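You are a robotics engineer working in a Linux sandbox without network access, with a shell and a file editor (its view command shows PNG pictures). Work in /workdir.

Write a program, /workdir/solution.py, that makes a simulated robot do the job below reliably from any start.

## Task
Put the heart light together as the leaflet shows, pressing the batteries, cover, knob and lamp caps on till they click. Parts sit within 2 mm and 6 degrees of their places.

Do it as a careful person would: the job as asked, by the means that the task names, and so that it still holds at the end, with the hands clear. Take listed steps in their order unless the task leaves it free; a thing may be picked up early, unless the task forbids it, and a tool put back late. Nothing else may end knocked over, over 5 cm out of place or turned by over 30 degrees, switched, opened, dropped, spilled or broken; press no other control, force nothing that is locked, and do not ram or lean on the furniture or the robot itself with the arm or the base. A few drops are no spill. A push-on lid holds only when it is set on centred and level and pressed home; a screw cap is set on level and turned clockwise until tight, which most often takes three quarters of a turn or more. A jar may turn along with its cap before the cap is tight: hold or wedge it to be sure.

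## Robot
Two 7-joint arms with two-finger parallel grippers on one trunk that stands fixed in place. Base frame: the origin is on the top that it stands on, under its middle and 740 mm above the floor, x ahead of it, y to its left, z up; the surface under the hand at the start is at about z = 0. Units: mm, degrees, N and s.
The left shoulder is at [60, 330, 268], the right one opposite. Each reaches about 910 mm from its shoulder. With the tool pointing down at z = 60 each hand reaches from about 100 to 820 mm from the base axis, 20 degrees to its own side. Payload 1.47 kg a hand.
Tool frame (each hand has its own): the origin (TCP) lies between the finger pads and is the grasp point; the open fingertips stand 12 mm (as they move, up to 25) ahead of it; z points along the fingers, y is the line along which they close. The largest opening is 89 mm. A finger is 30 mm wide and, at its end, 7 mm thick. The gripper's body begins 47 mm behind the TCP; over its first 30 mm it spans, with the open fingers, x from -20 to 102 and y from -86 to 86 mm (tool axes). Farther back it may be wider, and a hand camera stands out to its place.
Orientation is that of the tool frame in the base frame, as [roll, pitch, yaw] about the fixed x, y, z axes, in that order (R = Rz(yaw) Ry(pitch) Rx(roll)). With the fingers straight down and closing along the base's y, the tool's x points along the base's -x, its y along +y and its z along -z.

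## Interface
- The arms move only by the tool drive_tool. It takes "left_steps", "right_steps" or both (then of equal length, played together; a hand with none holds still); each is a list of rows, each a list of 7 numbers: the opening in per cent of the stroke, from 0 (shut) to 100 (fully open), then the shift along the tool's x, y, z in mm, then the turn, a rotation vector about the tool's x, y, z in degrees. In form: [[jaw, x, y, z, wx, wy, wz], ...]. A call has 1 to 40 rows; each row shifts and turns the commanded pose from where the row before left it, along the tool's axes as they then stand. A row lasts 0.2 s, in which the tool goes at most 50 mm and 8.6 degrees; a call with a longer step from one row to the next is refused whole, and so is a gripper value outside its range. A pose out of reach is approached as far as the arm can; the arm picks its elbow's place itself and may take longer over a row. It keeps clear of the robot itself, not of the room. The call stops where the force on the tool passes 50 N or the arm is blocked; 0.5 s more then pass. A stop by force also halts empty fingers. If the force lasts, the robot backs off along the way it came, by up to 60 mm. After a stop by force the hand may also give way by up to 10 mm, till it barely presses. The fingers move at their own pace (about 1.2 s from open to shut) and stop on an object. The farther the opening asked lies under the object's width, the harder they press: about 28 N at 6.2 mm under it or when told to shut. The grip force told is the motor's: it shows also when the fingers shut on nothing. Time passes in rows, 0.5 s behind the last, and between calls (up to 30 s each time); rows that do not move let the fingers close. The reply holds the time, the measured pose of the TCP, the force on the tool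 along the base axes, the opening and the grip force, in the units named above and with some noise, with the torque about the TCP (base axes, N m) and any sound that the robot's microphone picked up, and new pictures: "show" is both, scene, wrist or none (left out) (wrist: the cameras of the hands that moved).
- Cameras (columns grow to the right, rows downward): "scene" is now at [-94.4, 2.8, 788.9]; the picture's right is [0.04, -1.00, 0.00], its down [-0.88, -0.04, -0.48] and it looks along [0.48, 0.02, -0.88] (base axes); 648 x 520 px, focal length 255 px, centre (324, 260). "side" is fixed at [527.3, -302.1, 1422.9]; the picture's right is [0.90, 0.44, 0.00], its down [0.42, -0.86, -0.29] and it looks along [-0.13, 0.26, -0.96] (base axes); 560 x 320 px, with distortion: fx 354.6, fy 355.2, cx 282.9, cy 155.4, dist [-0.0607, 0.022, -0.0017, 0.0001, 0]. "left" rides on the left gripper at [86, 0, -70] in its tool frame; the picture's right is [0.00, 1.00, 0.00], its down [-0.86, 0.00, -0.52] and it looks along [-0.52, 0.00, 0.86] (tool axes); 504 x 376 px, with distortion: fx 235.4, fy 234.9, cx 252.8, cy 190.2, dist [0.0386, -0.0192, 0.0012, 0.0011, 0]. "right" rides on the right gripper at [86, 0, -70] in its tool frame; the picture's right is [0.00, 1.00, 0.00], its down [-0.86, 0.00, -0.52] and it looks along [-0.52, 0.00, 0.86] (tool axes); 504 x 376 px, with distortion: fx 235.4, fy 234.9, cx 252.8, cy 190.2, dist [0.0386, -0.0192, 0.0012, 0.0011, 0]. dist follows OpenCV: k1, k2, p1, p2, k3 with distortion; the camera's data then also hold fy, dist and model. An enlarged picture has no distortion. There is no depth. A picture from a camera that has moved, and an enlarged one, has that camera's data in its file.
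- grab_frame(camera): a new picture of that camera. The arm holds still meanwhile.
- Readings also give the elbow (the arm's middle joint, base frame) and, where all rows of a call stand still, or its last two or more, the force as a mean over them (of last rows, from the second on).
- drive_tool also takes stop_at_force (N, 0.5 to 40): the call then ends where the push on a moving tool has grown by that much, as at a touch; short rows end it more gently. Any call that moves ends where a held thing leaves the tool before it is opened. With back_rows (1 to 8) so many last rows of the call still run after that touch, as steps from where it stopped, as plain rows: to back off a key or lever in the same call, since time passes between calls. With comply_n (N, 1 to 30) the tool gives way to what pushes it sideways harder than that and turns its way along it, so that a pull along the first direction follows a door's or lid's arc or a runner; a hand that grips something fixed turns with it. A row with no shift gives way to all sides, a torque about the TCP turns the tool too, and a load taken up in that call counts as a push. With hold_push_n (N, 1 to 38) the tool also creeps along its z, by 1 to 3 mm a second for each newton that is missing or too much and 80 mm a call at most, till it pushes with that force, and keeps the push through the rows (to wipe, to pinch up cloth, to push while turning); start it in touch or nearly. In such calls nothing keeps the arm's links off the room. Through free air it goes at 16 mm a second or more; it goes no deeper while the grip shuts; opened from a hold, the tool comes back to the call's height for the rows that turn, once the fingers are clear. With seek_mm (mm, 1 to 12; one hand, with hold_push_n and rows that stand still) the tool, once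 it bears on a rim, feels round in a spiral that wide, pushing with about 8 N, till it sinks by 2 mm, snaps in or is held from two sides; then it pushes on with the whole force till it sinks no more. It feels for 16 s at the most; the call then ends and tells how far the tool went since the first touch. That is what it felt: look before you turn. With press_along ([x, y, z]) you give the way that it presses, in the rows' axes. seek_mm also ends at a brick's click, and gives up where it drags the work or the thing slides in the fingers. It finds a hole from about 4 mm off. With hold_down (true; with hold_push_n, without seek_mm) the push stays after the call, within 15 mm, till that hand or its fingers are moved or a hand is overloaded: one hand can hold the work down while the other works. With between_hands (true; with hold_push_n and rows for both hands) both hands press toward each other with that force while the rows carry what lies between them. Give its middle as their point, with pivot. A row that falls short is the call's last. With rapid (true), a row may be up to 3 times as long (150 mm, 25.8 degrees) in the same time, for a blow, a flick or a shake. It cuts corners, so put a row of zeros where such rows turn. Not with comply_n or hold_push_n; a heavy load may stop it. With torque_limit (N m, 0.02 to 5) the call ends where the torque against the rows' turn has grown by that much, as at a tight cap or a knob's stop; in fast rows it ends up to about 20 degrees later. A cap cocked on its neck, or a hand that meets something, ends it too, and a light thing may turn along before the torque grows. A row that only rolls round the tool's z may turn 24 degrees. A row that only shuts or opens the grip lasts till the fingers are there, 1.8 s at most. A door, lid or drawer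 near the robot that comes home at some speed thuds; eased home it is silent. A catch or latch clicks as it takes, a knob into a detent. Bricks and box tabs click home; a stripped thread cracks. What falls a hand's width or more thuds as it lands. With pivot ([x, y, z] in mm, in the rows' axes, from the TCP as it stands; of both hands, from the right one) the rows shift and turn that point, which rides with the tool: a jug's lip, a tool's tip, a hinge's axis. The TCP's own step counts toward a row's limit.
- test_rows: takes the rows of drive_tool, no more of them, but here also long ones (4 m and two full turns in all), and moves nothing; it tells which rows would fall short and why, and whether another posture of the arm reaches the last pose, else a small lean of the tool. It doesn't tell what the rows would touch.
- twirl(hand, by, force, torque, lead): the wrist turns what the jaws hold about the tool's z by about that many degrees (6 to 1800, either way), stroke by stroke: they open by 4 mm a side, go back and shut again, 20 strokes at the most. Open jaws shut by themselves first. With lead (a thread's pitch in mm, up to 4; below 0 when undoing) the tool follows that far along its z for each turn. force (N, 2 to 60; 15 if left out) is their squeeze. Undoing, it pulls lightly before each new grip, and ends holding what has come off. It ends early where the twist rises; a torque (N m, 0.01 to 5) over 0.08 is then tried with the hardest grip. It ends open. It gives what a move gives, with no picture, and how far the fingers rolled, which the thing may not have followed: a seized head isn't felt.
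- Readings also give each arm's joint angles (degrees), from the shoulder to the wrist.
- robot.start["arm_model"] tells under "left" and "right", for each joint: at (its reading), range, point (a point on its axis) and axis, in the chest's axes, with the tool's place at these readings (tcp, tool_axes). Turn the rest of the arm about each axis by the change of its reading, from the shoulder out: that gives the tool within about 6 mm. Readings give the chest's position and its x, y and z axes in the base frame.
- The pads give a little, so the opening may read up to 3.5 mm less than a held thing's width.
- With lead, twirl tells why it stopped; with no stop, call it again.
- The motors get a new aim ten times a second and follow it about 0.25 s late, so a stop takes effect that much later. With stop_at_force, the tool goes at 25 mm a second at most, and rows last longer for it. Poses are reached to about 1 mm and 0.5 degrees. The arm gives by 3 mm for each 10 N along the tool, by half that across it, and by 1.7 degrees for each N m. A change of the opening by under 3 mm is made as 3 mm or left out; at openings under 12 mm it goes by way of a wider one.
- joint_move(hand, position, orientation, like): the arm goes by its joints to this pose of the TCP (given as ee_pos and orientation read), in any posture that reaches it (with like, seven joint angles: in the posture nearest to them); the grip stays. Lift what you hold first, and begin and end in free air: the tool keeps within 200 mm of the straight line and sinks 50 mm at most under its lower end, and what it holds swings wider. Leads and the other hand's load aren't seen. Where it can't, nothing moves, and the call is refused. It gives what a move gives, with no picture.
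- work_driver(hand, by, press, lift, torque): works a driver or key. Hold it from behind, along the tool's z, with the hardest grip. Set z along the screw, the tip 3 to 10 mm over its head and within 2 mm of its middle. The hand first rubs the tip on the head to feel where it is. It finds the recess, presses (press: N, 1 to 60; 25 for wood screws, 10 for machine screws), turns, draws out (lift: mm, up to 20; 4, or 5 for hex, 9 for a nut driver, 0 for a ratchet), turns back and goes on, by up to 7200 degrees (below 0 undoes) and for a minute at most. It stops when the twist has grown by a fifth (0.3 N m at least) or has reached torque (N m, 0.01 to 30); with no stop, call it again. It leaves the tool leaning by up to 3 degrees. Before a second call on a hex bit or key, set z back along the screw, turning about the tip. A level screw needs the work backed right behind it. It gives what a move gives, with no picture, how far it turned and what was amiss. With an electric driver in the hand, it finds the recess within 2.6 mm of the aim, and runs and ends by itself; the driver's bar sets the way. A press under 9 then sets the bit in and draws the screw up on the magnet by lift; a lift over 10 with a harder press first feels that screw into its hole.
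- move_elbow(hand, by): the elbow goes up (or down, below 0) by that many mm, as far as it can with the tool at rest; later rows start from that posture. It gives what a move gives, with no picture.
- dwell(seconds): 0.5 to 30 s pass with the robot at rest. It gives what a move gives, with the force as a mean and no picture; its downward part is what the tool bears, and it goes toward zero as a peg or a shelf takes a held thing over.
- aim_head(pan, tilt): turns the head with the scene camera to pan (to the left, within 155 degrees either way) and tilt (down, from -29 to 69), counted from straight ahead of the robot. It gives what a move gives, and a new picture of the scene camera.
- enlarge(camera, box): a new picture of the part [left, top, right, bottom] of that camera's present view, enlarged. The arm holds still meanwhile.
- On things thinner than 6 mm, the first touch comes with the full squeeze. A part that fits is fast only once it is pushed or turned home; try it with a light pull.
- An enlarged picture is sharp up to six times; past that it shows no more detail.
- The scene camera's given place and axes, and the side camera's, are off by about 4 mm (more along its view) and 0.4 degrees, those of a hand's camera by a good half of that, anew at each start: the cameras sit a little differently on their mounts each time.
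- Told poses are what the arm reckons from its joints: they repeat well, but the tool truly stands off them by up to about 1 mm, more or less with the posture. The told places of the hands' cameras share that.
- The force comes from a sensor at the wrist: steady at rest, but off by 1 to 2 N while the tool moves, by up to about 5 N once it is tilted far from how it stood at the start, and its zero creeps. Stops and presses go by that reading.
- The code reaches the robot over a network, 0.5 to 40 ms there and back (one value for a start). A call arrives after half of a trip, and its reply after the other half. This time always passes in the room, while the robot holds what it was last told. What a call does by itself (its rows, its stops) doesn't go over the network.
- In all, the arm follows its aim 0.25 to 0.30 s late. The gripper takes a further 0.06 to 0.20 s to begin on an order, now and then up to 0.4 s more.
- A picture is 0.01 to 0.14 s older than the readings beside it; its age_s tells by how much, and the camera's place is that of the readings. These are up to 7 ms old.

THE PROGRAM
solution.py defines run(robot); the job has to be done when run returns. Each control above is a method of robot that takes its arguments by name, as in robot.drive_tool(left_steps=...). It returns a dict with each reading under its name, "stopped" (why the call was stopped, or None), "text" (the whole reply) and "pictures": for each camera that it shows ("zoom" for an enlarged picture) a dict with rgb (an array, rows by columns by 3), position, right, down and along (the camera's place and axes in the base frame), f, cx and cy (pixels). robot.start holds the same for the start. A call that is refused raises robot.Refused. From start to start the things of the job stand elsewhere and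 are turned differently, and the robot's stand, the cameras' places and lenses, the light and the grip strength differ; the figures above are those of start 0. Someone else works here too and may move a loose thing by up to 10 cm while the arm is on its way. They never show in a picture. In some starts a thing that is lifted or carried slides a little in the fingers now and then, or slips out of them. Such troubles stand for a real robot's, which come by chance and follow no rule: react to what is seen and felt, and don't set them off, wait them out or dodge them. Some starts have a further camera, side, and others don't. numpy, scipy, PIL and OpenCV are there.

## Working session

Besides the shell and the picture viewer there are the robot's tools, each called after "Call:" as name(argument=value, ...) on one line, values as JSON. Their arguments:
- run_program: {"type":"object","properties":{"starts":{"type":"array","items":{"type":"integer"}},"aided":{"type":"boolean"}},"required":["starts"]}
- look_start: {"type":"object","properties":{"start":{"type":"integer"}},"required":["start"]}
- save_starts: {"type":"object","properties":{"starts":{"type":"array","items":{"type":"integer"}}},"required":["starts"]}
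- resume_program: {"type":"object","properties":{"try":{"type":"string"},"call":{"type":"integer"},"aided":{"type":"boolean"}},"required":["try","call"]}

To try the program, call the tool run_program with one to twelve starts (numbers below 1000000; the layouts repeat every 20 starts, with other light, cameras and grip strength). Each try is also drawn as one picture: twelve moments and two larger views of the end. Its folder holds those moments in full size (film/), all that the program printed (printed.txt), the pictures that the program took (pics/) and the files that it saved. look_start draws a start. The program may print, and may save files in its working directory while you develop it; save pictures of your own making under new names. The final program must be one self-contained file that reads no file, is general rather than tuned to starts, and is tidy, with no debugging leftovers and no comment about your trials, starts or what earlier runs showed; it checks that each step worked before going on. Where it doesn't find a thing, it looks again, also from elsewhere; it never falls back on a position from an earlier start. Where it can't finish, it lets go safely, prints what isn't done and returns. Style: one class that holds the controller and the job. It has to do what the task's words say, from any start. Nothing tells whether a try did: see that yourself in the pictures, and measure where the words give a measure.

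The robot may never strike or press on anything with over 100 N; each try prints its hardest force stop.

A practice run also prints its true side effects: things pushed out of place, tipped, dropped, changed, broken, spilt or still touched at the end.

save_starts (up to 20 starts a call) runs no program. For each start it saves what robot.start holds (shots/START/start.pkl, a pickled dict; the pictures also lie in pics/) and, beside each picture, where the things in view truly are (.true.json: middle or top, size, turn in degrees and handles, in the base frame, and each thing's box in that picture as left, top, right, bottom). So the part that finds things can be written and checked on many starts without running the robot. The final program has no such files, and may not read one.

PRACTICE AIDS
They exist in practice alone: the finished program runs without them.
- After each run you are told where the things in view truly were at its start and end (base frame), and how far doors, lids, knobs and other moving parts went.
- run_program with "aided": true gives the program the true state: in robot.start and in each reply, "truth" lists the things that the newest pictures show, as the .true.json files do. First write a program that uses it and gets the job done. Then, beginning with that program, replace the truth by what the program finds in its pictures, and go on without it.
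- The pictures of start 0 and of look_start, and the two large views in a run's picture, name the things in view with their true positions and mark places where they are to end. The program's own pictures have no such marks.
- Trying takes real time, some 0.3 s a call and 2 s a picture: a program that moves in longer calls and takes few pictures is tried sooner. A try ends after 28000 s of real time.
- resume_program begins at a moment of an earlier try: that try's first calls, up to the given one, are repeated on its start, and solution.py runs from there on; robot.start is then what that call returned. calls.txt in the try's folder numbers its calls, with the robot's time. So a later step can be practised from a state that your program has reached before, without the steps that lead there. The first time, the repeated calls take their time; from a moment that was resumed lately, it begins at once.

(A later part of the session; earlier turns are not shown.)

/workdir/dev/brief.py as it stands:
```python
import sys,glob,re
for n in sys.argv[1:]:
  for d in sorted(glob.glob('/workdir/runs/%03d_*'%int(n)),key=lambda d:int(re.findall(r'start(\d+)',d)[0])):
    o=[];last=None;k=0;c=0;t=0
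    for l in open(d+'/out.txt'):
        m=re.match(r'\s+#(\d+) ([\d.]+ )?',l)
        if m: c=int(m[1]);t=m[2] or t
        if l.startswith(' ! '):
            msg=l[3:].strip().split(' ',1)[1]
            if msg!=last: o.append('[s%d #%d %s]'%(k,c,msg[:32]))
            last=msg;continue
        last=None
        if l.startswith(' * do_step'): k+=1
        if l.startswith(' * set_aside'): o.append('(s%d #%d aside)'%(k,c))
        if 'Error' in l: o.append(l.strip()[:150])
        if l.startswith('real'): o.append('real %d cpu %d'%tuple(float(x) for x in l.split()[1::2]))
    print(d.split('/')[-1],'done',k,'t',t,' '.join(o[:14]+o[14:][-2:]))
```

Call:
run_program(starts=[0,2,3,4,5,6,7,8,9,10,11,14], aided=true)

```text
start 0: the program ran to its end; ended at 931 s after 701 calls; force stops 0; side effects: none; picture: runs/012_start0/film.png
truly, at the start (base frame, mm): lamp board middle [400.0, 32.0, 21.0], turned -90.0 degrees; red card heart middle [419.0, 285.0, 17.0], turned -90.0 degrees; silver card heart middle [418.0, -225.0, 17.0], turned -90.0 degrees; orange battery middle [436.0, 413.0, 11.0], turned -24.0 degrees; orange battery middle [452.0, 465.0, 11.0], turned -173.0 degrees; pink battery cover middle [345.0, -377.0, 21.0], turned -90.0 degrees; black knob middle [480.0, -365.0, 14.0], turned 37.0 degrees; red lamp cap middle [156.0, 281.0, 10.0], turned 149.0 degrees; red lamp cap middle [271.0, -399.0, 16.0], turned 4.0 degrees; white lamp cap middle [305.0, -141.0, 16.0], turned -95.0 degrees; white lamp cap middle [233.0, -328.0, 16.0], turned 159.0 degrees; white lamp cap middle [176.0, 337.0, 10.0], turned 173.0 degrees; yellow lamp cap middle [283.0, -208.0, 16.0], turned 138.0 degrees; yellow lamp cap middle [284.0, 344.0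, 16.0], turned 1.0 degrees; yellow lamp cap middle [299.0, -304.0, 16.0], turned -113.0 degrees; silver heart board middle [380.0, -265.0, 7.0], turned -90.0 degrees
truly, at the end (base frame, mm): lamp board middle [400.0, 32.0, 21.0], turned -90.0 degrees; red card heart middle [398.0, 33.0, 25.0], turned -90.0 degrees; silver card heart middle [398.0, 32.0, 30.0], turned -90.0 degrees; orange battery middle [419.0, 33.0, 31.0], turned -90.0 degrees; orange battery middle [393.0, 32.0, 31.0], turned -90.0 degrees; pink battery cover middle [406.0, 33.0, 37.0], turned -90.0 degrees; black knob middle [323.0, -56.0, 33.0], turned 97.0 degrees; red lamp cap middle [322.0, 32.0, 43.0], turned 122.0 degrees; red lamp cap middle [450.0, 33.0, 43.0], turned 5.0 degrees; white lamp cap middle [362.0, -4.0, 43.0], turned -95.0 degrees; white lamp cap middle [452.0, -46.0, 43.0], turned -160.0 degrees; white lamp cap middle [451.0, 112.0, 43.0], turned 167.0 degrees; white lamp cap middle [362.0, 68.0, 43.0], turned -175.0 degrees; yellow lamp cap middle [475.0, 73.0, 43.0], turned -176.0 degrees; yellow lamp cap middle [402.0, -40.0, 43.0], turned 153.0 degrees; yellow lamp cap middle [401.0, 104.0, 43.0], turned -39.0 degrees
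white cap: it is not where it was seen; looking again.
white cap: it is not where it was seen; looking again.
white cap: it is not where it was seen; looking again.
white cap: the fingers met something on their way down; looking again.
white cap: the fingers met something on their way down; looking again.
The heart light is put together.

start 2: the program ran to its end; ended at 662 s after 466 calls; force stops 0; side effects: mq cap7 is still touched; picture: runs/012_start2/film.png
truly, at the start (base frame, mm): lamp board middle [253.0, -76.0, 21.0], turned -86.0 degrees; red card heart middle [325.0, 186.0, 17.0], turned -89.0 degrees; silver card heart middle [318.0, -325.0, 17.0], turned -90.0 degrees; orange battery middle [244.0, 339.0, 12.0], turned -89.0 degrees; orange battery middle [387.0, 372.0, 11.0], turned -178.0 degrees; pink battery cover middle [247.0, -531.0, 19.0], turned 118.0 degrees; black knob middle [319.0, -528.0, 8.0], turned -116.0 degrees; red lamp cap middle [83.0, 219.0, 10.0], turned 51.0 degrees; red lamp cap middle [169.0, -514.0, 16.0], turned -2.0 degrees; white lamp cap middle [193.0, -262.0, 16.0], turned 150.0 degrees; white lamp cap middle [160.0, 298.0, 16.0], turned -99.0 degrees; white lamp cap middle [57.0, 148.0, 10.0], turned -165.0 degrees; yellow lamp cap middle [200.0, 352.0, 16.0], turned -62.0 degrees; yellow lamp cap middle [305.0, -463.0, 16.0], turned -104.0 degrees; yellow lamp cap middle [41.0, 205.0, 10.0], turned -130.0 degrees; yellow lamp cap middle [165.0, -310.0, 16.0], turned -90.0 degrees
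truly, at the end (base frame, mm): lamp board middle [253.0, -76.0, 21.0], turned -86.0 degrees; red card heart middle [252.0, -76.0, 25.0], turned -86.0 degrees; silver card heart middle [253.0, -76.0, 30.0], turned -86.0 degrees; orange battery middle [246.0, -76.0, 31.0], turned -86.0 degrees; orange battery middle [272.0, -74.0, 31.0], turned -86.0 degrees; pink battery cover middle [259.0, -75.0, 37.0], turned -86.0 degrees; black knob middle [182.0, -169.0, 33.0], turned 44.0 degrees; red lamp cap middle [175.0, -81.0, 43.0], turned -58.0 degrees; red lamp cap middle [303.0, -72.0, 43.0], turned 39.0 degrees; white lamp cap middle [218.0, -114.0, 43.0], turned 88.0 degrees; white lamp cap middle [311.0, -151.0, 43.0], turned 62.0 degrees; white lamp cap middle [160.0, 298.0, 26.0], turned -99.0 degrees; white lamp cap middle [57.0, 148.0, 10.0], turned -165.0 degrees; yellow lamp cap middle [200.0, 352.0, 16.0], turned -62.0 degrees; yellow lamp cap middle [305.0, -463.0, 16.0], turned -104.0 degrees; yellow lamp cap middle [41.0, 205.0, 10.0], turned -130.0 degrees
white cap: it is not where it was seen; looking again.
white cap: it is not where it was seen; looking again.
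white cap: the arm was stopped on its way; looking again.
Stopped: the arm was stopped on its way. Not fitted: white cap, white cap, yellow cap, yellow cap, yellow cap, yellow cap
The hand is not cleared away: the arm was stopped on its way.
The hand is not cleared away: the arm was stopped on its way.

start 3: the program ran to its end; ended at 1166 s after 843 calls; force stops 0; side effects: none; picture: runs/012_start3/film.png
truly, at the start (base frame, mm): lamp board middle [359.0, 28.0, 21.0], turned -9.0 degrees; red card heart middle [369.0, 285.0, 17.0], turned -90.0 degrees; silver card heart middle [368.0, -225.0, 17.0], turned -90.0 degrees; orange battery middle [315.0, 447.0, 13.0], turned 9.0 degrees; orange battery middle [408.0, 470.0, 11.0], turned 129.0 degrees; pink battery cover middle [311.0, -380.0, 21.0], turned -63.0 degrees; black knob middle [396.0, -427.0, 8.0], turned 135.0 degrees; red lamp cap middle [86.0, 228.0, 10.0], turned 35.0 degrees; red lamp cap middle [466.0, -468.0, 10.0], turned 13.0 degrees; white lamp cap middle [215.0, -155.0, 16.0], turned -90.0 degrees; white lamp cap middle [244.0, -292.0, 16.0], turned -128.0 degrees; white lamp cap middle [215.0, 380.0, 16.0], turned -90.0 degrees; white lamp cap middle [238.0, 267.0, 16.0], turned 44.0 degrees; yellow lamp cap middle [201.0, 428.0, 16.0], turned -57.0 degrees; yellow lamp cap middle [232.0, -249.0, 16.0], turned 41.0 degrees; yellow lamp cap middle [135.0, 249.0, 10.0], turned -23.0 degrees
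truly, at the end (base frame, mm): lamp board middle [359.0, 28.0, 21.0], turned -9.0 degrees; red card heart middle [359.0, 27.0, 25.0], turned -10.0 degrees; silver card heart middle [358.0, 27.0, 30.0], turned -9.0 degrees; orange battery middle [362.0, 47.0, 31.0], turned -10.0 degrees; orange battery middle [358.0, 21.0, 31.0], turned -10.0 degrees; pink battery cover middle [360.0, 34.0, 37.0], turned -9.0 degrees; black knob middle [433.0, -63.0, 33.0], turned 95.0 degrees; red lamp cap middle [346.0, -49.0, 43.0], turned 62.0 degrees; red lamp cap middle [367.0, 77.0, 43.0], turned 104.0 degrees; white lamp cap middle [388.0, -15.0, 43.0], turned -65.0 degrees; white lamp cap middle [317.0, -3.0, 43.0], turned -87.0 degrees; white lamp cap middle [290.0, 93.0, 44.0], turned -41.0 degrees; white lamp cap middle [445.0, 66.0, 43.0], turned 32.0 degrees; yellow lamp cap middle [332.0, 110.0, 43.0], turned -102.0 degrees; yellow lamp cap middle [288.0, 42.0, 43.0], turned 55.0 degrees; yellow lamp cap middle [411.0, 97.0, 43.0], turned 9.0 degrees
battery: neither hand can get at it; looking again.
red heart: the fingers did not close on it; looking again.
The heart light is put together.

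start 4: the program ran to its end; ended at 67 s after 50 calls; force stops 0; side effects: none; picture: runs/012_start4/film.png
truly, at the start (base frame, mm): lamp board middle [382.0, -123.0, 21.0], turned -92.0 degrees; red card heart middle [419.0, 135.0, 17.0], turned -90.0 degrees; silver card heart middle [418.0, -375.0, 17.0], turned -90.0 degrees; orange battery middle [276.0, 292.0, 11.0], turned -164.0 degrees; orange battery middle [453.0, 303.0, 11.0], turned 119.0 degrees; pink battery cover middle [409.0, -554.0, 21.0], turned -3.0 degrees; black knob middle [494.0, -579.0, 8.0], turned -46.0 degrees; red lamp cap middle [186.0, 176.0, 10.0], turned -87.0 degrees; red lamp cap middle [327.0, -578.0, 10.0], turned -163.0 degrees; white lamp cap middle [265.0, -305.0, 16.0], turned -90.0 degrees; white lamp cap middle [265.0, -470.0, 16.0], turned -90.0 degrees; white lamp cap middle [279.0, 242.0, 16.0], turned -73.0 degrees; white lamp cap middle [273.0, 183.0, 16.0], turned -10.0 degrees; yellow lamp cap middle [380.0, 336.0, 10.0], turned -12.0 degrees; yellow lamp cap middle [278.0, -432.0, 16.0], turned 88.0 degrees; yellow lamp cap middle [79.0, 81.0, 10.0], turned 103.0 degrees
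truly, at the end (base frame, mm): lamp board middle [382.0, -123.0, 21.0], turned -92.0 degrees; red card heart middle [419.0, 135.0, 17.0], turned -90.0 degrees; silver card heart middle [418.0, -375.0, 17.0], turned -90.0 degrees; orange battery middle [276.0, 292.0, 11.0], turned -164.0 degrees; orange battery middle [453.0, 303.0, 11.0], turned 119.0 degrees; pink battery cover middle [409.0, -554.0, 21.0], turned -3.0 degrees; black knob middle [494.0, -579.0, 8.0], turned -46.0 degrees; red lamp cap middle [186.0, 176.0, 10.0], turned -87.0 degrees; red lamp cap middle [327.0, -578.0, 10.0], turned -163.0 degrees; white lamp cap middle [265.0, -305.0, 16.0], turned -90.0 degrees; white lamp cap middle [265.0, -470.0, 16.0], turned -90.0 degrees; white lamp cap middle [279.0, 242.0, 16.0], turned -73.0 degrees; white lamp cap middle [273.0, 183.0, 16.0], turned -10.0 degrees; yellow lamp cap middle [380.0, 336.0, 10.0], turned -12.0 degrees; yellow lamp cap middle [278.0, -432.0, 16.0], turned 88.0 degrees; yellow lamp cap middle [79.0, 81.0, 10.0], turned 103.0 degrees
battery: neither hand can get at it; looking again.
battery: neither hand can get at it; looking again.

start 5: the program ran to its end; ended at 731 s after 510 calls; force stops 0; side effects: none; picture: runs/012_start5/film.png
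truly, at the start (base frame, mm): lamp board middle [408.0, -118.0, 21.0], turned -96.0 degrees; red card heart middle [427.0, 140.0, 17.0], turned -88.0 degrees; silver card heart middle [418.0, -375.0, 17.0], turned -90.0 degrees; orange battery middle [478.0, 276.0, 11.0], turned 53.0 degrees; orange battery middle [480.0, 340.0, 10.0], turned 66.0 degrees; pink battery cover middle [350.0, -564.0, 21.0], turned 72.0 degrees; black knob middle [513.0, -541.0, 14.0], turned -146.0 degrees; red lamp cap middle [257.0, 152.0, 16.0], turned 89.0 degrees; red lamp cap middle [424.0, -520.0, 16.0], turned -106.0 degrees; white lamp cap middle [272.0, -323.0, 16.0], turned -79.0 degrees; white lamp cap middle [241.0, -473.0, 16.0], turned 93.0 degrees; white lamp cap middle [219.0, 223.0, 10.0], turned -137.0 degrees; white lamp cap middle [185.0, 105.0, 10.0], turned -89.0 degrees; yellow lamp cap middle [235.0, 283.0, 16.0], turned 142.0 degrees; yellow lamp cap middle [292.0, -439.0, 16.0], turned -176.0 degrees; yellow lamp cap middle [169.0, 45.0, 10.0], turned 161.0 degrees
truly, at the end (base frame, mm): lamp board middle [408.0, -118.0, 21.0], turned -96.0 degrees; red card heart middle [406.0, -118.0, 25.0], turned -96.0 degrees; silver card heart middle [406.0, -119.0, 30.0], turned -96.0 degrees; orange battery middle [427.0, -120.0, 31.0], turned -96.0 degrees; orange battery middle [401.0, -117.0, 31.0], turned -96.0 degrees; pink battery cover middle [414.0, -119.0, 37.0], turned 84.0 degrees; black knob middle [321.0, -197.0, 33.0], turned -86.0 degrees; red lamp cap middle [330.0, -110.0, 43.0], turned 43.0 degrees; red lamp cap middle [458.0, -123.0, 43.0], turned -105.0 degrees; white lamp cap middle [366.0, -150.0, 43.0], turned -102.0 degrees; white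 lamp cap middle [451.0, -202.0, 43.0], turned 153.0 degrees; white lamp cap middle [468.0, -45.0, 43.0], turned 105.0 degrees; white lamp cap middle [374.0, -78.0, 43.0], turned -146.0 degrees; yellow lamp cap middle [488.0, -86.0, 43.0], turned 106.0 degrees; yellow lamp cap middle [479.0, -166.0, 43.0], turned -112.0 degrees; yellow lamp cap middle [418.0, -46.0, 44.0], turned 121.0 degrees
knob: it is not where it was seen; looking again.
red cap: it is not where it was seen; looking again.
white cap: it is not where it was seen; looking again.
The heart light is put together.

start 6: the program ran to its end; ended at 863 s after 771 calls; force stops 0; side effects: none; picture: runs/012_start6/film.png
truly, at the start (base frame, mm): lamp board middle [345.0, -27.0, 21.0], turned -174.0 degrees; red card heart middle [369.0, 235.0, 17.0], turned -90.0 degrees; silver card heart middle [368.0, -275.0, 17.0], turned -90.0 degrees; orange battery middle [342.0, 415.0, 11.0], turned 156.0 degrees; orange battery middle [238.0, 465.0, 5.0], turned -48.0 degrees; pink battery cover middle [295.0, -427.0, 21.0], turned -90.0 degrees; black knob middle [394.0, -451.0, 14.0], turned -60.0 degrees; red lamp cap middle [229.0, 180.0, 16.0], turned 174.0 degrees; red lamp cap middle [231.0, -451.0, 16.0], turned -76.0 degrees; white lamp cap middle [237.0, -216.0, 16.0], turned -49.0 degrees; white lamp cap middle [215.0, -370.0, 16.0], turned -90.0 degrees; white lamp cap middle [214.0, 347.0, 16.0], turned -111.0 degrees; white lamp cap middle [185.0, 270.0, 16.0], turned 40.0 degrees; yellow lamp cap middle [258.0, 407.0, 16.0], turned -62.0 degrees; yellow lamp cap middle [215.0, -315.0, 16.0], turned -90.0 degrees; yellow lamp cap middle [37.0, 201.0, 10.0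], turned -48.0 degrees
truly, at the end (base frame, mm): lamp board middle [345.0, -27.0, 21.0], turned -174.0 degrees; red card heart middle [345.0, -26.0, 25.0], turned -174.0 degrees; silver card heart middle [344.0, -26.0, 30.0], turned -174.0 degrees; orange battery middle [344.0, -20.0, 31.0], turned -174.0 degrees; orange battery middle [347.0, -46.0, 31.0], turned -173.0 degrees; pink battery cover middle [346.0, -33.0, 37.0], turned 6.0 degrees; black knob middle [249.0, 41.0, 33.0], turned 40.0 degrees; red lamp cap middle [336.0, 51.0, 43.0], turned 150.0 degrees; red lamp cap middle [351.0, -77.0, 43.0], turned 24.0 degrees; white lamp cap middle [305.0, 7.0, 43.0], turned 9.0 degrees; white lamp cap middle [272.0, -87.0, 43.0], turned 10.0 degrees; white lamp cap middle [430.0, -70.0, 44.0], turned -168.0 degrees; white lamp cap middle [377.0, 15.0, 43.0], turned 2.0 degrees; yellow lamp cap middle [258.0, 407.0, 16.0], turned -62.0 degrees; yellow lamp cap middle [215.0, -315.0, 16.0], turned -90.0 degrees; yellow lamp cap middle [37.0, 201.0, 10.0], turned -48.0 degrees
battery: it is not where it was seen; looking again.
battery: the fingers met something on their way down; looking again.
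battery: the fingers met something on their way down; looking again.
battery: the fingers met something on their way down; looking again.
battery: the fingers met something on their way down; looking again.
white cap: it is not where it was seen; looking again.
white cap: it is not where it was seen; looking again.
white cap: it is not where it was seen; looking again.
white cap: it did not click; looking again.
white cap: it is not where it was seen; looking again.
white cap: it is not where it was seen; looking again.
white cap: neither hand can get at it; looking again.
white cap: neither hand can get at it; looking again.
white cap: it is not where it was seen; looking again.
white cap: it is not where it was seen; looking again.

start 7: the program ran to its end; ended at 653 s after 580 calls; force stops 0; side effects: none; picture: runs/012_start7/film.png
truly, at the start (base frame, mm): lamp board middle [397.0, -114.0, 21.0], turned -91.0 degrees; red card heart middle [419.0, 135.0, 17.0], turned -90.0 degrees; silver card heart middle [418.0, -375.0, 17.0], turned -90.0 degrees; orange battery middle [492.0, 317.0, 11.0], turned 22.0 degrees; orange battery middle [382.0, 314.0, 12.0], turned -59.0 degrees; pink battery cover middle [418.0, -555.0, 21.0], turned 137.0 degrees; black knob middle [512.0, -562.0, 14.0], turned 31.0 degrees; red lamp cap middle [171.0, 54.0, 10.0], turned -15.0 degrees; red lamp cap middle [336.0, -578.0, 10.0], turned -133.0 degrees; white lamp cap middle [265.0, -305.0, 16.0], turned -90.0 degrees; white lamp cap middle [280.0, -483.0, 16.0], turned 2.0 degrees; white lamp cap middle [244.0, 216.0, 16.0], turned -155.0 degrees; white lamp cap middle [285.0, 113.0, 16.0], turned 147.0 degrees; yellow lamp cap middle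 [436.0, 320.0, 16.0], turned -27.0 degrees; yellow lamp cap middle [278.0, -433.0, 16.0], turned -72.0 degrees; yellow lamp cap middle [261.0, 47.0, 16.0], turned 85.0 degrees
truly, at the end (base frame, mm): lamp board middle [398.0, -114.0, 21.0], turned -91.0 degrees; red card heart middle [396.0, -113.0, 25.0], turned -91.0 degrees; silver card heart middle [396.0, -114.0, 30.0], turned -91.0 degrees; orange battery middle [417.0, -114.0, 31.0], turned -91.0 degrees; orange battery middle [391.0, -114.0, 31.0], turned -91.0 degrees; pink battery cover middle [404.0, -114.0, 37.0], turned -91.0 degrees; black knob middle [318.0, -200.0, 33.0], turned 91.0 degrees; red lamp cap middle [320.0, -112.0, 43.0], turned -56.0 degrees; red lamp cap middle [448.0, -115.0, 43.0], turned -35.0 degrees; white lamp cap middle [359.0, -149.0, 43.0], turned -86.0 degrees; white lamp cap middle [448.0, -194.0, 43.0], turned 60.0 degrees; white lamp cap middle [451.0, -35.0, 44.0], turned 153.0 degrees; white lamp cap middle [360.0, -77.0, 43.0], turned 48.0 degrees; yellow lamp cap middle [436.0, 320.0, 16.0], turned -27.0 degrees; yellow lamp cap middle [278.0, -433.0, 16.0], turned -72.0 degrees; yellow lamp cap middle [261.0, 47.0, 16.0], turned 85.0 degrees
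white cap: it did not click; looking again.
white cap: it is not where it was seen; looking again.
white cap: it is not where it was seen; looking again.
white cap: neither hand can get at it; looking again.
white cap: neither hand can get at it; looking again.
white cap: it is not where it was seen; looking again.
white cap: it is not where it was seen; looking again.
white cap: it is not where it was seen; looking again.
white cap: it is not where it was seen; looking again.
white cap: it is not where it was seen; looking again.
white cap: it is not where it was seen; looking again.
white cap: it is not where it was seen; looking again.
Stopped: the white cap could not be fitted. Not fitted: white cap, yellow cap, yellow cap, yellow cap, yellow cap

start 8: the program ran to its end; ended at 863 s after 642 calls; force stops 0; side effects: none; picture: runs/012_start8/film.png
truly, at the start (base frame, mm): lamp board middle [382.0, -61.0, 21.0], turned -90.0 degrees; red card heart middle [419.0, 185.0, 17.0], turned -90.0 degrees; silver card heart middle [419.0, -325.0, 17.0], turned -90.0 degrees; orange battery middle [301.0, 370.0, 11.0], turned 159.0 degrees; orange battery middle [465.0, 330.0, 11.0], turned -138.0 degrees; pink battery cover middle [345.0, -477.0, 21.0], turned -90.0 degrees; black knob middle [459.0, -494.0, 14.0], turned 14.0 degrees; red lamp cap middle [183.0, 190.0, 10.0], turned 68.0 degrees; red lamp cap middle [265.0, -475.0, 16.0], turned -90.0 degrees; white lamp cap middle [265.0, -255.0, 16.0], turned -90.0 degrees; white lamp cap middle [538.0, -294.0, 14.0], turned 77.0 degrees; white lamp cap middle [291.0, 284.0, 16.0], turned -18.0 degrees; white lamp cap middle [217.0, 136.0, 13.0], turned -135.0 degrees; yellow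 lamp cap middle [231.0, 369.0, 16.0], turned -137.0 degrees; yellow lamp cap middle [265.0, -365.0, 16.0], turned -90.0 degrees; yellow lamp cap middle [92.0, 226.0, 10.0], turned -61.0 degrees
truly, at the end (base frame, mm): lamp board middle [382.0, -60.0, 21.0], turned -90.0 degrees; red card heart middle [380.0, -60.0, 25.0], turned -90.0 degrees; silver card heart middle [380.0, -60.0, 30.0], turned -90.0 degrees; orange battery middle [401.0, -60.0, 31.0], turned -90.0 degrees; orange battery middle [375.0, -60.0, 31.0], turned -89.0 degrees; pink battery cover middle [388.0, -60.0, 37.0], turned -90.0 degrees; black knob middle [304.0, -149.0, 33.0], turned 111.0 degrees; red lamp cap middle [432.0, -60.0, 43.0], turned -31.0 degrees; red lamp cap middle [304.0, -61.0, 43.0], turned -14.0 degrees; white lamp cap middle [434.0, -139.0, 43.0], turned -109.0 degrees; white lamp cap middle [434.0, 19.0, 43.0], turned -80.0 degrees; white lamp cap middle [344.0, -96.0, 43.0], turned -122.0 degrees; white lamp cap middle [344.0, -24.0, 43.0], turned -175.0 degrees; yellow lamp cap middle [458.0, -20.0, 43.0], turned -176.0 degrees; yellow lamp cap middle [458.0, -100.0, 43.0], turned -54.0 degrees; yellow lamp cap middle [384.0, 12.0, 43.0], turned -55.0 degrees
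battery: neither hand can get at it; looking again.
red heart: it is not where it was seen; looking again.
white cap: it is not where it was seen; looking again.
white cap: it is not where it was seen; looking again.
The heart light is put together.

start 9: the program ran to its end; ended at 465 s after 376 calls; force stops 0; side effects: none; picture: runs/012_start9/film.png
truly, at the start (base frame, mm): lamp board middle [410.0, -62.0, 21.0], turned -87.0 degrees; red card heart middle [419.0, 185.0, 17.0], turned -90.0 degrees; silver card heart middle [418.0, -325.0, 17.0], turned -90.0 degrees; orange battery middle [235.0, 365.0, 11.0], turned 80.0 degrees; orange battery middle [433.0, 313.0, 11.0], turned -9.0 degrees; pink battery cover middle [310.0, -513.0, 21.0], turned 15.0 degrees; black knob middle [388.0, -528.0, 8.0], turned 101.0 degrees; red lamp cap middle [235.0, 104.0, 16.0], turned 130.0 degrees; red lamp cap middle [217.0, -511.0, 10.0], turned 137.0 degrees; white lamp cap middle [265.0, -255.0, 16.0], turned -90.0 degrees; white lamp cap middle [452.0, -457.0, 16.0], turned 120.0 degrees; white lamp cap middle [248.0, 270.0, 16.0], turned -96.0 degrees; white lamp cap middle [174.0, 168.0, 10.0], turned -22.0 degrees; yellow lamp cap middle [279.0, 385.0, 13.0], turned 51.0 degrees; yellow lamp cap middle [265.0, -365.0, 16.0], turned -90.0 degrees; yellow lamp cap middle [220.0, 181.0, 13.0], turned 54.0 degrees
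truly, at the end (base frame, mm): lamp board middle [410.0, -62.0, 21.0], turned -87.0 degrees; red card heart middle [409.0, -62.0, 25.0], turned -86.0 degrees; silver card heart middle [409.0, -63.0, 30.0], turned -87.0 degrees; orange battery middle [429.0, -61.0, 31.0], turned -87.0 degrees; orange battery middle [403.0, -63.0, 31.0], turned -87.0 degrees; pink battery cover middle [416.0, -62.0, 37.0], turned 93.0 degrees; black knob middle [379.0, -194.0, 11.0], turned -156.0 degrees; red lamp cap middle [235.0, 104.0, 16.0], turned 130.0 degrees; red lamp cap middle [217.0, -511.0, 10.0], turned 137.0 degrees; white lamp cap middle [265.0, -255.0, 16.0], turned -90.0 degrees; white lamp cap middle [452.0, -457.0, 16.0], turned 120.0 degrees; white lamp cap middle [248.0, 270.0, 16.0], turned -96.0 degrees; white lamp cap middle [174.0, 168.0, 10.0], turned -22.0 degrees; yellow lamp cap middle [279.0, 385.0, 13.0], turned 51.0 degrees; yellow lamp cap middle [265.0, -365.0, 16.0], turned -90.0 degrees; yellow lamp cap middle [220.0, 181.0, 13.0], turned 54.0 degrees
battery: neither hand can get at it; looking again.
knob: it slipped out of the fingers; looking again.
knob: neither hand can get at it; looking again.
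knob: neither hand can get at it; looking again.
knob: it is not where it was seen; looking again.
knob: it is not where it was seen; looking again.
knob: it is not where it was seen; looking again.
knob: it is not where it was seen; looking again.
knob: it is not where it was seen; looking again.
knob: it is not where it was seen; looking again.

start 10: the program ran to its end; ended at 901 s after 639 calls; force stops 0; side effects: none; picture: runs/012_start10/film.png
truly, at the start (base frame, mm): lamp board middle [394.0, -73.0, 21.0], turned -93.0 degrees; red card heart middle [419.0, 185.0, 17.0], turned -90.0 degrees; silver card heart middle [418.0, -325.0, 17.0], turned -90.0 degrees; orange battery middle [235.0, 360.0, 11.0], turned -16.0 degrees; orange battery middle [385.0, 372.0, 11.0], turned -156.0 degrees; pink battery cover middle [368.0, -483.0, 21.0], turned -162.0 degrees; black knob middle [498.0, -528.0, 8.0], turned -31.0 degrees; red lamp cap middle [266.0, 122.0, 16.0], turned 28.0 degrees; red lamp cap middle [243.0, -525.0, 13.0], turned -48.0 degrees; white lamp cap middle [265.0, -255.0, 16.0], turned -90.0 degrees; white lamp cap middle [303.0, -279.0, 16.0], turned -8.0 degrees; white lamp cap middle [213.0, 283.0, 10.0], turned 122.0 degrees; white lamp cap middle [195.0, 122.0, 10.0], turned -102.0 degrees; yellow lamp cap middle [460.0, 369.0, 16.0], turned 119.0 degrees; yellow lamp cap middle [265.0, -365.0, 16.0], turned -90.0 degrees; yellow lamp cap middle [123.0, 161.0, 10.0], turned -162.0 degrees
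truly, at the end (base frame, mm): lamp board middle [394.0, -73.0, 21.0], turned -93.0 degrees; red card heart middle [393.0, -73.0, 25.0], turned -93.0 degrees; silver card heart middle [393.0, -74.0, 30.0], turned -93.0 degrees; orange battery middle [387.0, -73.0, 31.0], turned -94.0 degrees; orange battery middle [413.0, -74.0, 31.0], turned -93.0 degrees; pink battery cover middle [400.0, -73.0, 37.0], turned -93.0 degrees; black knob middle [311.0, -156.0, 33.0], turned 109.0 degrees; red lamp cap middle [444.0, -76.0, 43.0], turned -72.0 degrees; red lamp cap middle [316.0, -68.0, 43.0], turned -69.0 degrees; white lamp cap middle [354.0, -107.0, 43.0], turned -90.0 degrees; white lamp cap middle [441.0, -155.0, 43.0], turned 14.0 degrees; white lamp cap middle [451.0, 3.0, 43.0], turned -177.0 degrees; white lamp cap middle [359.0, -35.0, 43.0], turned -62.0 degrees; yellow lamp cap middle [401.0, -1.0, 43.0], turned 58.0 degrees; yellow lamp cap middle [392.0, -145.0, 43.0], turned -47.0 degrees; yellow lamp cap middle [473.0, -38.0, 43.0], turned 148.0 degrees
white cap: it is not where it was seen; looking again.
white cap: it is not where it was seen; looking again.
white cap: it is not where it was seen; looking again.
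white cap: it is not where it was seen; looking again.
The heart light is put together.

start 11: the program ran to its end; ended at 171 s after 119 calls; force stops 0; side effects: none; picture: runs/012_start11/film.png
truly, at the start (base frame, mm): lamp board middle [384.0, -74.0, 21.0], turned -85.0 degrees; red card heart middle [419.0, 185.0, 17.0], turned -90.0 degrees; silver card heart middle [418.0, -325.0, 17.0], turned -90.0 degrees; orange battery middle [285.0, 422.0, 5.0], turned 178.0 degrees; orange battery middle [364.0, 335.0, 11.0], turned 53.0 degrees; pink battery cover middle [499.0, -475.0, 21.0], turned 3.0 degrees; black knob middle [408.0, -481.0, 14.0], turned 172.0 degrees; red lamp cap middle [134.0, 150.0, 10.0], turned -105.0 degrees; red lamp cap middle [309.0, -567.0, 10.0], turned -2.0 degrees; white lamp cap middle [271.0, -241.0, 16.0], turned 46.0 degrees; white lamp cap middle [265.0, -420.0, 16.0], turned -90.0 degrees; white lamp cap middle [231.0, 276.0, 16.0], turned 24.0 degrees; white lamp cap middle [236.0, 139.0, 16.0], turned 144.0 degrees; yellow lamp cap middle [265.0, 335.0, 16.0], turned -90.0 degrees; yellow lamp cap middle [265.0, -365.0, 16.0], turned -90.0 degrees; yellow lamp cap middle [131.0, 208.0, 10.0], turned 95.0 degrees
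truly, at the end (base frame, mm): lamp board middle [384.0, -73.0, 21.0], turned -84.0 degrees; red card heart middle [419.0, 185.0, 17.0], turned -90.0 degrees; silver card heart middle [418.0, -325.0, 17.0], turned -90.0 degrees; orange battery middle [285.0, 422.0, 5.0], turned 178.0 degrees; orange battery middle [403.0, -72.0, 31.0], turned -85.0 degrees; pink battery cover middle [499.0, -475.0, 21.0], turned 3.0 degrees; black knob middle [408.0, -481.0, 14.0], turned 172.0 degrees; red lamp cap middle [134.0, 150.0, 10.0], turned -105.0 degrees; red lamp cap middle [309.0, -567.0, 10.0], turned -2.0 degrees; white lamp cap middle [271.0, -241.0, 16.0], turned 46.0 degrees; white lamp cap middle [265.0, -420.0, 16.0], turned -90.0 degrees; white lamp cap middle [231.0, 276.0, 16.0], turned 24.0 degrees; white lamp cap middle [236.0, 139.0, 16.0], turned 143.0 degrees; yellow lamp cap middle [265.0, 335.0, 16.0], turned -90.0 degrees; yellow lamp cap middle [265.0, -365.0, 16.0], turned -90.0 degrees; yellow lamp cap middle [131.0, 208.0, 10.0], turned 95.0 degrees
battery: neither hand can get at it; looking again.
battery: neither hand can get at it; looking again.

start 14: the program ran to its end; ended at 208 s after 190 calls; force stops 1, the hardest at 50 N; side effects: none; picture: runs/012_start14/film.png
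truly, at the start (base frame, mm): lamp board middle [302.0, -122.0, 21.0], turned -5.0 degrees; red card heart middle [378.0, 134.0, 17.0], turned -89.0 degrees; silver card heart middle [364.0, -380.0, 17.0], turned -92.0 degrees; orange battery middle [412.0, 289.0, 11.0], turned 148.0 degrees; orange battery middle [167.0, 286.0, 5.0], turned -90.0 degrees; pink battery cover middle [170.0, -539.0, 20.0], turned -32.0 degrees; black knob middle [417.0, -526.0, 14.0], turned -115.0 degrees; red lamp cap middle [132.0, 164.0, 10.0], turned -93.0 degrees; red lamp cap middle [427.0, -571.0, 16.0], turned -175.0 degrees; white lamp cap middle [213.0, -305.0, 16.0], turned -92.0 degrees; white lamp cap middle [230.0, -512.0, 16.0], turned -68.0 degrees; white lamp cap middle [232.0, 245.0, 16.0], turned 100.0 degrees; white lamp cap middle [96.0, 76.0, 10.0], turned -74.0 degrees; yellow lamp cap middle [257.0, 374.0, 10.0], turned 167.0 degrees; yellow lamp cap middle [210.0, -415.0, 16.0], turned -92.0 degrees; yellow lamp cap middle [239.0, 59.0, 16.0], turned -22.0 degrees
truly, at the end (base frame, mm): lamp board middle [302.0, -122.0, 21.0], turned -5.0 degrees; red card heart middle [378.0, 134.0, 17.0], turned -89.0 degrees; silver card heart middle [364.0, -380.0, 17.0], turned -92.0 degrees; orange battery middle [304.0, -103.0, 31.0], turned -5.0 degrees; orange battery middle [167.0, 286.0, 5.0], turned -90.0 degrees; pink battery cover middle [170.0, -539.0, 20.0], turned -32.0 degrees; black knob middle [417.0, -526.0, 14.0], turned -115.0 degrees; red lamp cap middle [132.0, 164.0, 10.0], turned -93.0 degrees; red lamp cap middle [427.0, -571.0, 16.0], turned -175.0 degrees; white lamp cap middle [213.0, -305.0, 16.0], turned -92.0 degrees; white lamp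 cap middle [230.0, -512.0, 16.0], turned -68.0 degrees; white lamp cap middle [232.0, 245.0, 16.0], turned 100.0 degrees; white lamp cap middle [96.0, 76.0, 10.0], turned -74.0 degrees; yellow lamp cap middle [257.0, 374.0, 10.0], turned 167.0 degrees; yellow lamp cap middle [210.0, -415.0, 16.0], turned -92.0 degrees; yellow lamp cap middle [239.0, 59.0, 16.0], turned -22.0 degrees
battery: neither hand can get at it; looking again.
battery: the arm was stopped on its way; looking again.
battery: neither hand can get at it; looking again.
```

```bash
cd /workdir && python3 dev/brief.py 12; cat dev/lg.py dev/show.py dev/replay.py
```

```text
012_start0 done 16 t 930.7  (s2 #107 aside) (s6 #262 aside) [s9 #372 it is not where it was seen] [s10 #410 it is not where it was seen] [s10 #421 it is not where it was seen] (s10 #471 aside) [s11 #512 the fingers met something on the] [s11 #530 the fingers met something on the] (s11 #560 aside) real 1328 cpu 35
012_start2 done 10 t 661.9  (s0 #49 aside) (s2 #127 aside) (s6 #283 aside) [s9 #385 it is not where it was seen] (s9 #412 aside) [s10 #442 it is not where it was seen] [s10 #463 the arm was stopped on its way] [s10 #464 the arm was stopped on its way] real 896 cpu 40
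012_start3 done 16 t 1165.7  [s0 #31 neither hand can get at it] (s1 #86 aside) (s2 #133 aside) (s2 #158 aside) (s2 #183 aside) [s2 #196 the fingers did not close on it] (s6 #374 aside) (s7 #424 aside) (s11 #601 aside) (s13 #716 aside) (s15 #813 aside) real 1975 cpu 39
012_start4 done 0 t 67.2  [s0 #30 neither hand can get at it] [s0 #39 neither hand can get at it] [s0 #48 neither hand can get at it] real 69 cpu 6
012_start5 done 16 t 731.1  [s5 #161 it is not where it was seen] [s6 #201 it is not where it was seen] [s9 #291 it is not where it was seen] (s10 #344 aside) real 1461 cpu 25
012_start6 done 11 t 862.7  [s0 #29 it is not where it was seen] (s0 #77 aside) (s0 #98 aside) [s1 #136 the fingers met something on the] [s1 #153 the fingers met something on the] [s1 #169 the fingers met something on the] [s1 #185 the fingers met something on the] [s8 #377 it is not where it was seen] [s9 #412 it is not where it was seen] [s9 #421 it is not where it was seen] (s9 #449 aside) (s10 #536 aside) [s11 #590 it did not click] [s11 #598 it is not where it was seen] [s11 #770 neither hand can get at it] real 1249 cpu 38
012_start7 done 11 t 653.4  [s11 #347 it did not click] [s11 #354 it is not where it was seen] [s11 #363 it is not where it was seen] [s11 #420 neither hand can get at it] [s11 #474 neither hand can get at it] [s11 #490 it is not where it was seen] [s11 #499 it is not where it was seen] [s11 #512 it is not where it was seen] [s11 #529 it is not where it was seen] [s11 #554 it is not where it was seen] [s11 #563 it is not where it was seen] [s11 #572 it is not where it was seen] [s11 #577 the white cap could not be fitte] real 1012 cpu 34
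012_start8 done 16 t 862.9  [s0 #30 neither hand can get at it] (s0 #57 aside) (s2 #136 aside) (s2 #157 aside) [s2 #160 it is not where it was seen] [s9 #350 it is not where it was seen] [s11 #417 it is not where it was seen] (s11 #444 aside) (s14 #583 aside) real 1359 cpu 32
012_start9 done 5 t 464.5  [s0 #32 neither hand can get at it] [s5 #192 it slipped out of the fingers] [s5 #200 neither hand can get at it] [s5 #209 neither hand can get at it] [s5 #237 it is not where it was seen] [s5 #255 it is not where it was seen] [s5 #268 it is not where it was seen] [s5 #289 it is not where it was seen] [s5 #306 it is not where it was seen] [s5 #349 it is not where it was seen] [s5 #374 neither hand can get at it] real 510 cpu 28
012_start10 done 16 t 900.9  [s9 #316 it is not where it was seen] [s11 #378 it is not where it was seen] [s11 #388 it is not where it was seen] [s11 #398 it is not where it was seen] (s13 #479 aside) (s13 #502 aside) (s13 #523 aside) (s13 #544 aside) real 1290 cpu 33
012_start11 done 1 t 170.4  [s1 #56 neither hand can get at it] [s1 #65 neither hand can get at it] [s1 #117 it is nowhere to be seen] real 172 cpu 10
012_start14 done 1 t 207.2  [s1 #91 neither hand can get at it] [s1 #98 the arm was stopped on its way] [s1 #138 neither hand can get at it] [s1 #188 neither hand can get at it] real 241 cpu 12
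"""dev/lg.py RUN.START from to : log lines between call numbers"""
import sys,re
sys.path.insert(0,'/workdir/dev')
from replay import rundir
a,b=int(sys.argv[2]),int(sys.argv[3]);c=0;nt=0
for l in open(rundir(sys.argv[1])+'/out.txt'):
    m=re.match(r'\s+#(\d+)',l)
    if m: c=int(m[1])
    if a<=c<=b:
        nt=nt+1 if ' test ' in l else 0
        if nt>int(sys.argv[4] if len(sys.argv)>4 else 2): continue
        l=re.sub(r'<pose=[^>]*n=(\d+)>',r'v\1',l.strip());l=re.sub(r'\s+',' ',l).replace(', ',',').replace("{'stop_at_force': ",'{').replace('drive ','').replace('name=','').replace('pose=','').replace(' hand would fall short','')
        l=re.sub(r"'stopped in row \d+ \(\w+ hand\): TOUCH'",'TOUCH',l)
        print(l[:260])
"""dev/show.py RUN spec... ; spec: N (picture with best fit), Nt (top view + masks), Nr raw. Uses the run's own solution.py unless CUR=1."""
import sys,os,io,contextlib,cv2,numpy as np
sys.path.insert(0,'/workdir/dev')
from replay import *
from mont import mont
def collect(run,upto=10**9,cur=False,quiet=True):
    g=module(None if cur else open(rundir(run)+'/solution.py').read())
    D=dict(fits={},tops={},views={},g=g)
    f0=g['fit']
    def fit(views,outlines,*a,**k):
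        r=f0(views,outlines,*a,**k)
        for v in views: D['fits'].setdefault(v.n,[]).append((len(views),r.score,outlines,r.pose,v))
        return r
    g['fit']=fit
    t0=g['top_view']
    def tv(view,h):
        t=t0(view,h);D['tops'][view.n]=t;return t
    g['top_view']=tv
    H=g['HeartLight'];l0=H.look
    def look(self,*a,**k):
        v=l0(self,*a,**k);D['views'][v.n]=v;D['job']=self;return v
    H.look=look
    with contextlib.redirect_stdout(io.StringIO() if quiet else sys.stdout):
        try: g['run'](Replay(run,upto))
        except End as e: D['end']=str(e)
        except Exception as e: D['end']=repr(e)
    return D
COL=dict(red=(0,0,255),orange=(0,128,255),yellow=(0,255,255),pink=(255,128,255),grey=(230,230,230),table=(0,110,0),mat=(200,120,0),navy=(110,0,0))
def picture(D,spec):
    n=int(spec.rstrip('tr'));g=D['g']
    if spec.endswith('t'):
        t=D['tops'][n];a=np.uint8(t.rgb[...,::-1]);m=np.zeros_like(a)
        for c in('table','mat','navy','grey','red','orange','yellow','pink'): m[t.masks[c]]=COL[c]
        xs,ys=np.nonzero(t.seen);w=np.s_[xs.min():xs.max(),ys.min():ys.max()]
        return [a[w][::-1,::-1].copy(),m[w][::-1,::-1].copy()]
    v=D['views'][n];im=cv2.resize(np.uint8(v.rgb[...,::-1]),None,fx=2,fy=2,interpolation=cv2.INTER_CUBIC);txt=spec
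    if n in D['fits'] and not spec.endswith('r'):
        k,sc,outs,pose,v=max(D['fits'][n],key=lambda e:e[:2]);txt+=' %.2f'%sc
        for o in outs:
            for u in g['pixels'](v,g['carry'](pose,g['contour'](v,pose,o)[0])): cv2.circle(im,tuple(np.int32((u*2+.5)*16)),28,(0,255,0),-1,cv2.LINE_AA,4)
    cv2.putText(im,txt,(5,40),0,1.4,(0,255,255),3);return [im]
if __name__=='__main__':
    specs=sys.argv[2:]
    D=collect(sys.argv[1],max(int(s.rstrip('tr')) for s in specs),bool(os.environ.get('CUR')))
    ims=[i for s in specs for i in picture(D,s)]
    cols=min(len(ims),int(os.environ.get('C',3)))
    for f in glob.glob('/workdir/v/*.png'): os.remove(f)
    cv2.imwrite('/workdir/v/a.png',mont(ims,cols,int(os.environ.get('W',min(700,1500//cols)))))
"""python3 dev/replay.py RUNDIR : replays recorded calls through the current main.py; load(run) gives the data."""
import sys,pickle,glob,cv2,numpy as np
def rundir(n):
    a,_,b=str(n).partition('.')
    return glob.glob('/workdir/runs/%03d_start%s'%(int(a),b or '*'))[0]
def load(n):
    return pickle.load(open(rundir(n)+'/calls.pkl','rb'))
class End(BaseException): pass
class Replay:
    class Refused(Exception): pass
    def __init__(s,n,upto=10**9): s.start,s.calls=load(n);s.i=0;s.upto=upto
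    def __getattr__(s,name):
        def call(**k):
            if s.i>=min(len(s.calls),s.upto): raise End('end of record')
            while name!='test_rows' and s.calls[s.i][0]=='test_rows': s.i+=1
            n,a,r=s.calls[s.i]
            if name=='test_rows' and n!=name: return dict(text='every row is in reach')
            if n!=name: raise End('diverged at %d: %s vs %s'%(s.i+1,name,n))
            s.i+=1
            if isinstance(r,str): raise s.Refused(r)
            return dict(r,pictures={c:dict(p,rgb=cv2.imdecode(p['rgb'],1)) for c,p in r['pictures'].items()})
        return call
def module(src=None):
    g={'__name__':'sol'}
    exec(compile(src or open('/workdir/main.py').read()+open('/workdir/dev/wrap.py').read(),'/workdir/solution.py','exec'),g);return g
if __name__=='__main__':
    g=module()
    try: g['run'](Replay(sys.argv[1],*map(int,sys.argv[2:])))
    except End as e: print(e)
```

```bash
cd /workdir; python3 dev/lg.py 12.4 1 50 | cut -c1-220
```

```text
#1 1.2 l [381.9,81.1,370.8] [-180.0,0.0,179.9] F [-0.1,-0.2,-0.2] w 88.8 0.0 q [42,-13,-3,107,0,85,-141]
#2 4.7 joint l [350.8,574.4,349.5] [179.8,0.1,40.2] F [0.1,-0.2,0.1] w 88.8 0.0 q [-38,-18,-1,116,0,83,0]
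#3 5.7 r [389.6,-249.0,370.1] [179.8,0.0,179.9] F [0.0,-0.3,0.6] w 88.8 0.1 q [74,-39,-40,117,-24,94,-140]
#4 9.2 joint r [351.0,-574.8,350.0] [-180.0,0.0,-40.3] F [-0.4,0.2,0.6] w 88.8 0.1 q [-38,-18,-1,116,0,82,0]
* find_board v5 -> <[ 381.7 -120.22 -0.04] h-91.6 t0.0 score=0.98>
* take_stock v6 red heart silver heart -> None
loose red(185,176) yellow(79,82) yellow(373,333) white(270,183) white(276,242) battery(276,293) battery(451,305) red_heart(417,136)
* take_stock v7 red heart silver heart -> None
loose red(322,-566) yellow(79,82) yellow(293,-373) white(-19,-321) white(263,-299) knob(489,-568) cover(408,-548) red(185,176) yellow(373,333) white(270,183) white(276,242) battery(276,293) battery(451,305) red_heart(417
#9 15.3 r [389.1,-141.8,150.9] [180.0,-0.1,-66.4] F [-0.4,-0.5,0.8] w 88.8 0.0 q [-27,-19,56,141,21,51,79]
* find_board v10 -> <[ 383.27 -121.86 0. ] h-92.2 t0.0 score=0.38>
#12 20.1 r [398.3,-101.9,148.6] [-179.9,0.0,48.0] F [-0.2,-0.3,0.5] w 88.8 0.0 q [-10,-7,43,136,7,48,-19]
* find_board v13 -> <[ 379.62 -122.66 0.12] h-92.2 t0.0 score=0.44>
#15 24.9 r [358.3,-113.0,150.5] [179.9,0.1,163.0] F [-0.4,-0.5,0.4] w 88.8 0.0 q [5,-15,30,144,10,49,-134]
* find_board v16 -> <[ 381.99 -121.64 -0.04] h87.7 t0.0 score=0.40>
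* calibrate -> None
board [368.72 -93.27 0.02] h-19.9 t4.8 score 0.61 [ -8.5 -8.12 131.72]
#17 32.3 r [336.3,-562.7,231.6] [180.0,-0.1,-40.0] F [-0.5,-0.2,0.4] w 88.8 0.0 q [-64,-22,21,137,9,64,-8]
#19 38.0 l [384.0,-75.0,148.0] [-179.9,-0.4,46.0] F [-0.1,-0.1,0.2] w 88.8 0.0 q [-3,27,61,111,-28,58,117]
* find_board v20 -> <[ 380.49 -121.05 1.22] h-92.1 t0.1 score=0.82>
#22 42.8 l [378.5,-116.2,149.5] [179.8,0.1,-68.9] F [0.3,0.1,0.2] w 88.8 0.0 q [-3,46,75,101,-48,71,16]
#23 44.3 move_ l [377.8,-116.3,150.3] [179.7,0.0,-68.9] F [0.0,-0.2,0.2] w 88.8 0.1 q [23,23,35,104,-15,57,-4]
* find_board v24 -> <[ 383.57 -124.03 1.75] h-91.9 t0.1 score=0.70>
#26 49.1 l [343.7,-91.1,149.7] [-179.9,-0.3,176.2] F [0.2,-0.1,0.2] w 88.8 0.0 q [3,21,57,114,-21,55,-112]
* find_board v27 -> <[ 380.36 -125.5 1.08] h-91.9 t0.1 score=0.65>
* calibrate -> None
board [ 380.95 -123.07 -2.39] h-92.1 t4.2 score 0.92 [ 84.7 2.66 -63.78]
* survey -> None
leaflet [ 558. -114. 0.] h0.0 t0.0
* find battery [-0.40,18.70,30.60] -> <battery [451.32 305.09 11.2 ] h118.1 t0.0>
* choose_grasp <battery [451.32 305.09 11.2 ] h118.1 t0.0> [-0.40,18.70,30.60] -> <tool=[451.32 305.09 33.07] h-61.9 t180.0 cost=-8.00 hand=left>
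#30 56.4 l [452.6,305.1,108.1] [179.6,0.2,-7.0] F [0.2,-0.1,0.4] w 26.7 0.0 q [-31,-4,35,142,4,41,-6]
* take_stock v31 battery -> None
loose battery(453,302) red(322,-566) yellow(79,82) yellow(293,-373) white(-19,-321) white(263,-299) knob(489,-568) cover(408,-548) red(185,176) yellow(373,333) white(270,183) white(276,242) battery(276,293) red_heart(417
* measure_part <battery [451.71 303.41 7.72] h122.1 t6.6> [v32] -> <[451.71 303.41 7.72] h122.1 t6.6 score=0.96>
! choose_grasp neither hand can get at it
! pick neither hand can get at it
#33 57.3 l [452.5,305.0,108.1] [179.6,0.2,-7.1] F [0.2,-0.2,0.3] w 26.7 0.0 q [-31,-4,35,142,4,41,-6]
#35 59.1 l [452.2,304.7,189.7] [179.6,0.2,-7.1] F [0.1,-0.1,0.0] w 26.7 0.1 q [-33,-14,35,135,10,56,-12]
* take_stock v36 battery -> None
loose yellow(381,335) white(271,184) white(270,496) battery(452,303) red(322,-566) yellow(79,82) yellow(293,-373) white(-19,-321) white(263,-299) knob(489,-568) cover(408,-548) red(185,176) white(276,242) battery(276,293
* find battery [-0.40,18.70,30.60] -> <battery [276.52 293.88 11.2 ] h15.9 t0.0>
* choose_grasp <battery [276.52 293.88 11.2 ] h15.9 t0.0> [-0.40,18.70,30.60] -> <tool=[280.18 294.92 32.74] h15.9 t170.0 cost=-8.00 hand=left>
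#39 61.8 l [292.3,298.5,105.9] [171.8,6.0,-39.5] F [0.2,-0.2,0.0] w 26.7 0.1 q [-18,-31,25,163,18,56,-48]
* take_stock v40 battery -> None
loose red(190,177) yellow(377,329) white(271,182) white(278,240) battery(275,290) white(270,496) battery(452,303) red(322,-566) yellow(79,82) yellow(293,-373) white(-19,-321) white(263,-299) knob(489,-568) cover(408,-548
* measure_part <battery [274.53 291.13 8.14] h-163.8 t0.4> [v41] -> <[274.53 291.13 8.14] h16.2 t2.4 score=1.00>
! choose_grasp neither hand can get at it
! pick neither hand can get at it
#42 62.8 l [292.5,298.5,106.0] [171.8,6.0,-39.5] F [0.3,-0.1,0.0] w 26.7 0.1 q [-18,-31,25,163,18,56,-48]
#44 64.6 l [292.6,298.7,190.2] [171.8,6.0,-39.5] F [0.0,0.0,0.0] w 26.7 0.1 q [-19,-41,21,154,16,75,-49]
* take_stock v45 battery -> None
loose red(187,177) yellow(83,84) yellow(377,331) white(271,182) white(276,241) battery(275,290) battery(452,303) red(322,-566) yellow(293,-373) white(-19,-321) white(263,-299) knob(489,-568) cover(408,-548) red_heart(417
* find battery [-0.40,18.70,30.60] -> <battery [452.52 303.11 11.2 ] h118.6 t0.0>
* choose_grasp <battery [452.52 303.11 11.2 ] h118.6 t0.0> [-0.40,18.70,30.60] -> <tool=[452.52 303.11 33.07] h-61.4 t180.0 cost=-8.00 hand=left>
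#48 67.2 l [453.3,302.8,108.6] [179.8,-0.1,-6.6] F [0.1,-0.2,0.1] w 26.7 0.0 q [-33,-4,37,142,4,40,-5]
* take_stock v49 battery -> None
loose battery(453,303) red(187,177) yellow(83,84) yellow(377,331) white(271,182) white(276,241) battery(275,290) red(322,-566) yellow(293,-373) white(-19,-321) white(263,-299) knob(489,-568) cover(408,-548) red_heart(417
* measure_part <battery [451.79 303.56 7.86] h122.0 t6.9> [v50] -> <[451.79 303.56 7.86] h122.1 t7.0 score=0.96>
! choose_grasp neither hand can get at it
CUT
real 69.63638544082642 cpu 6.17510243
```

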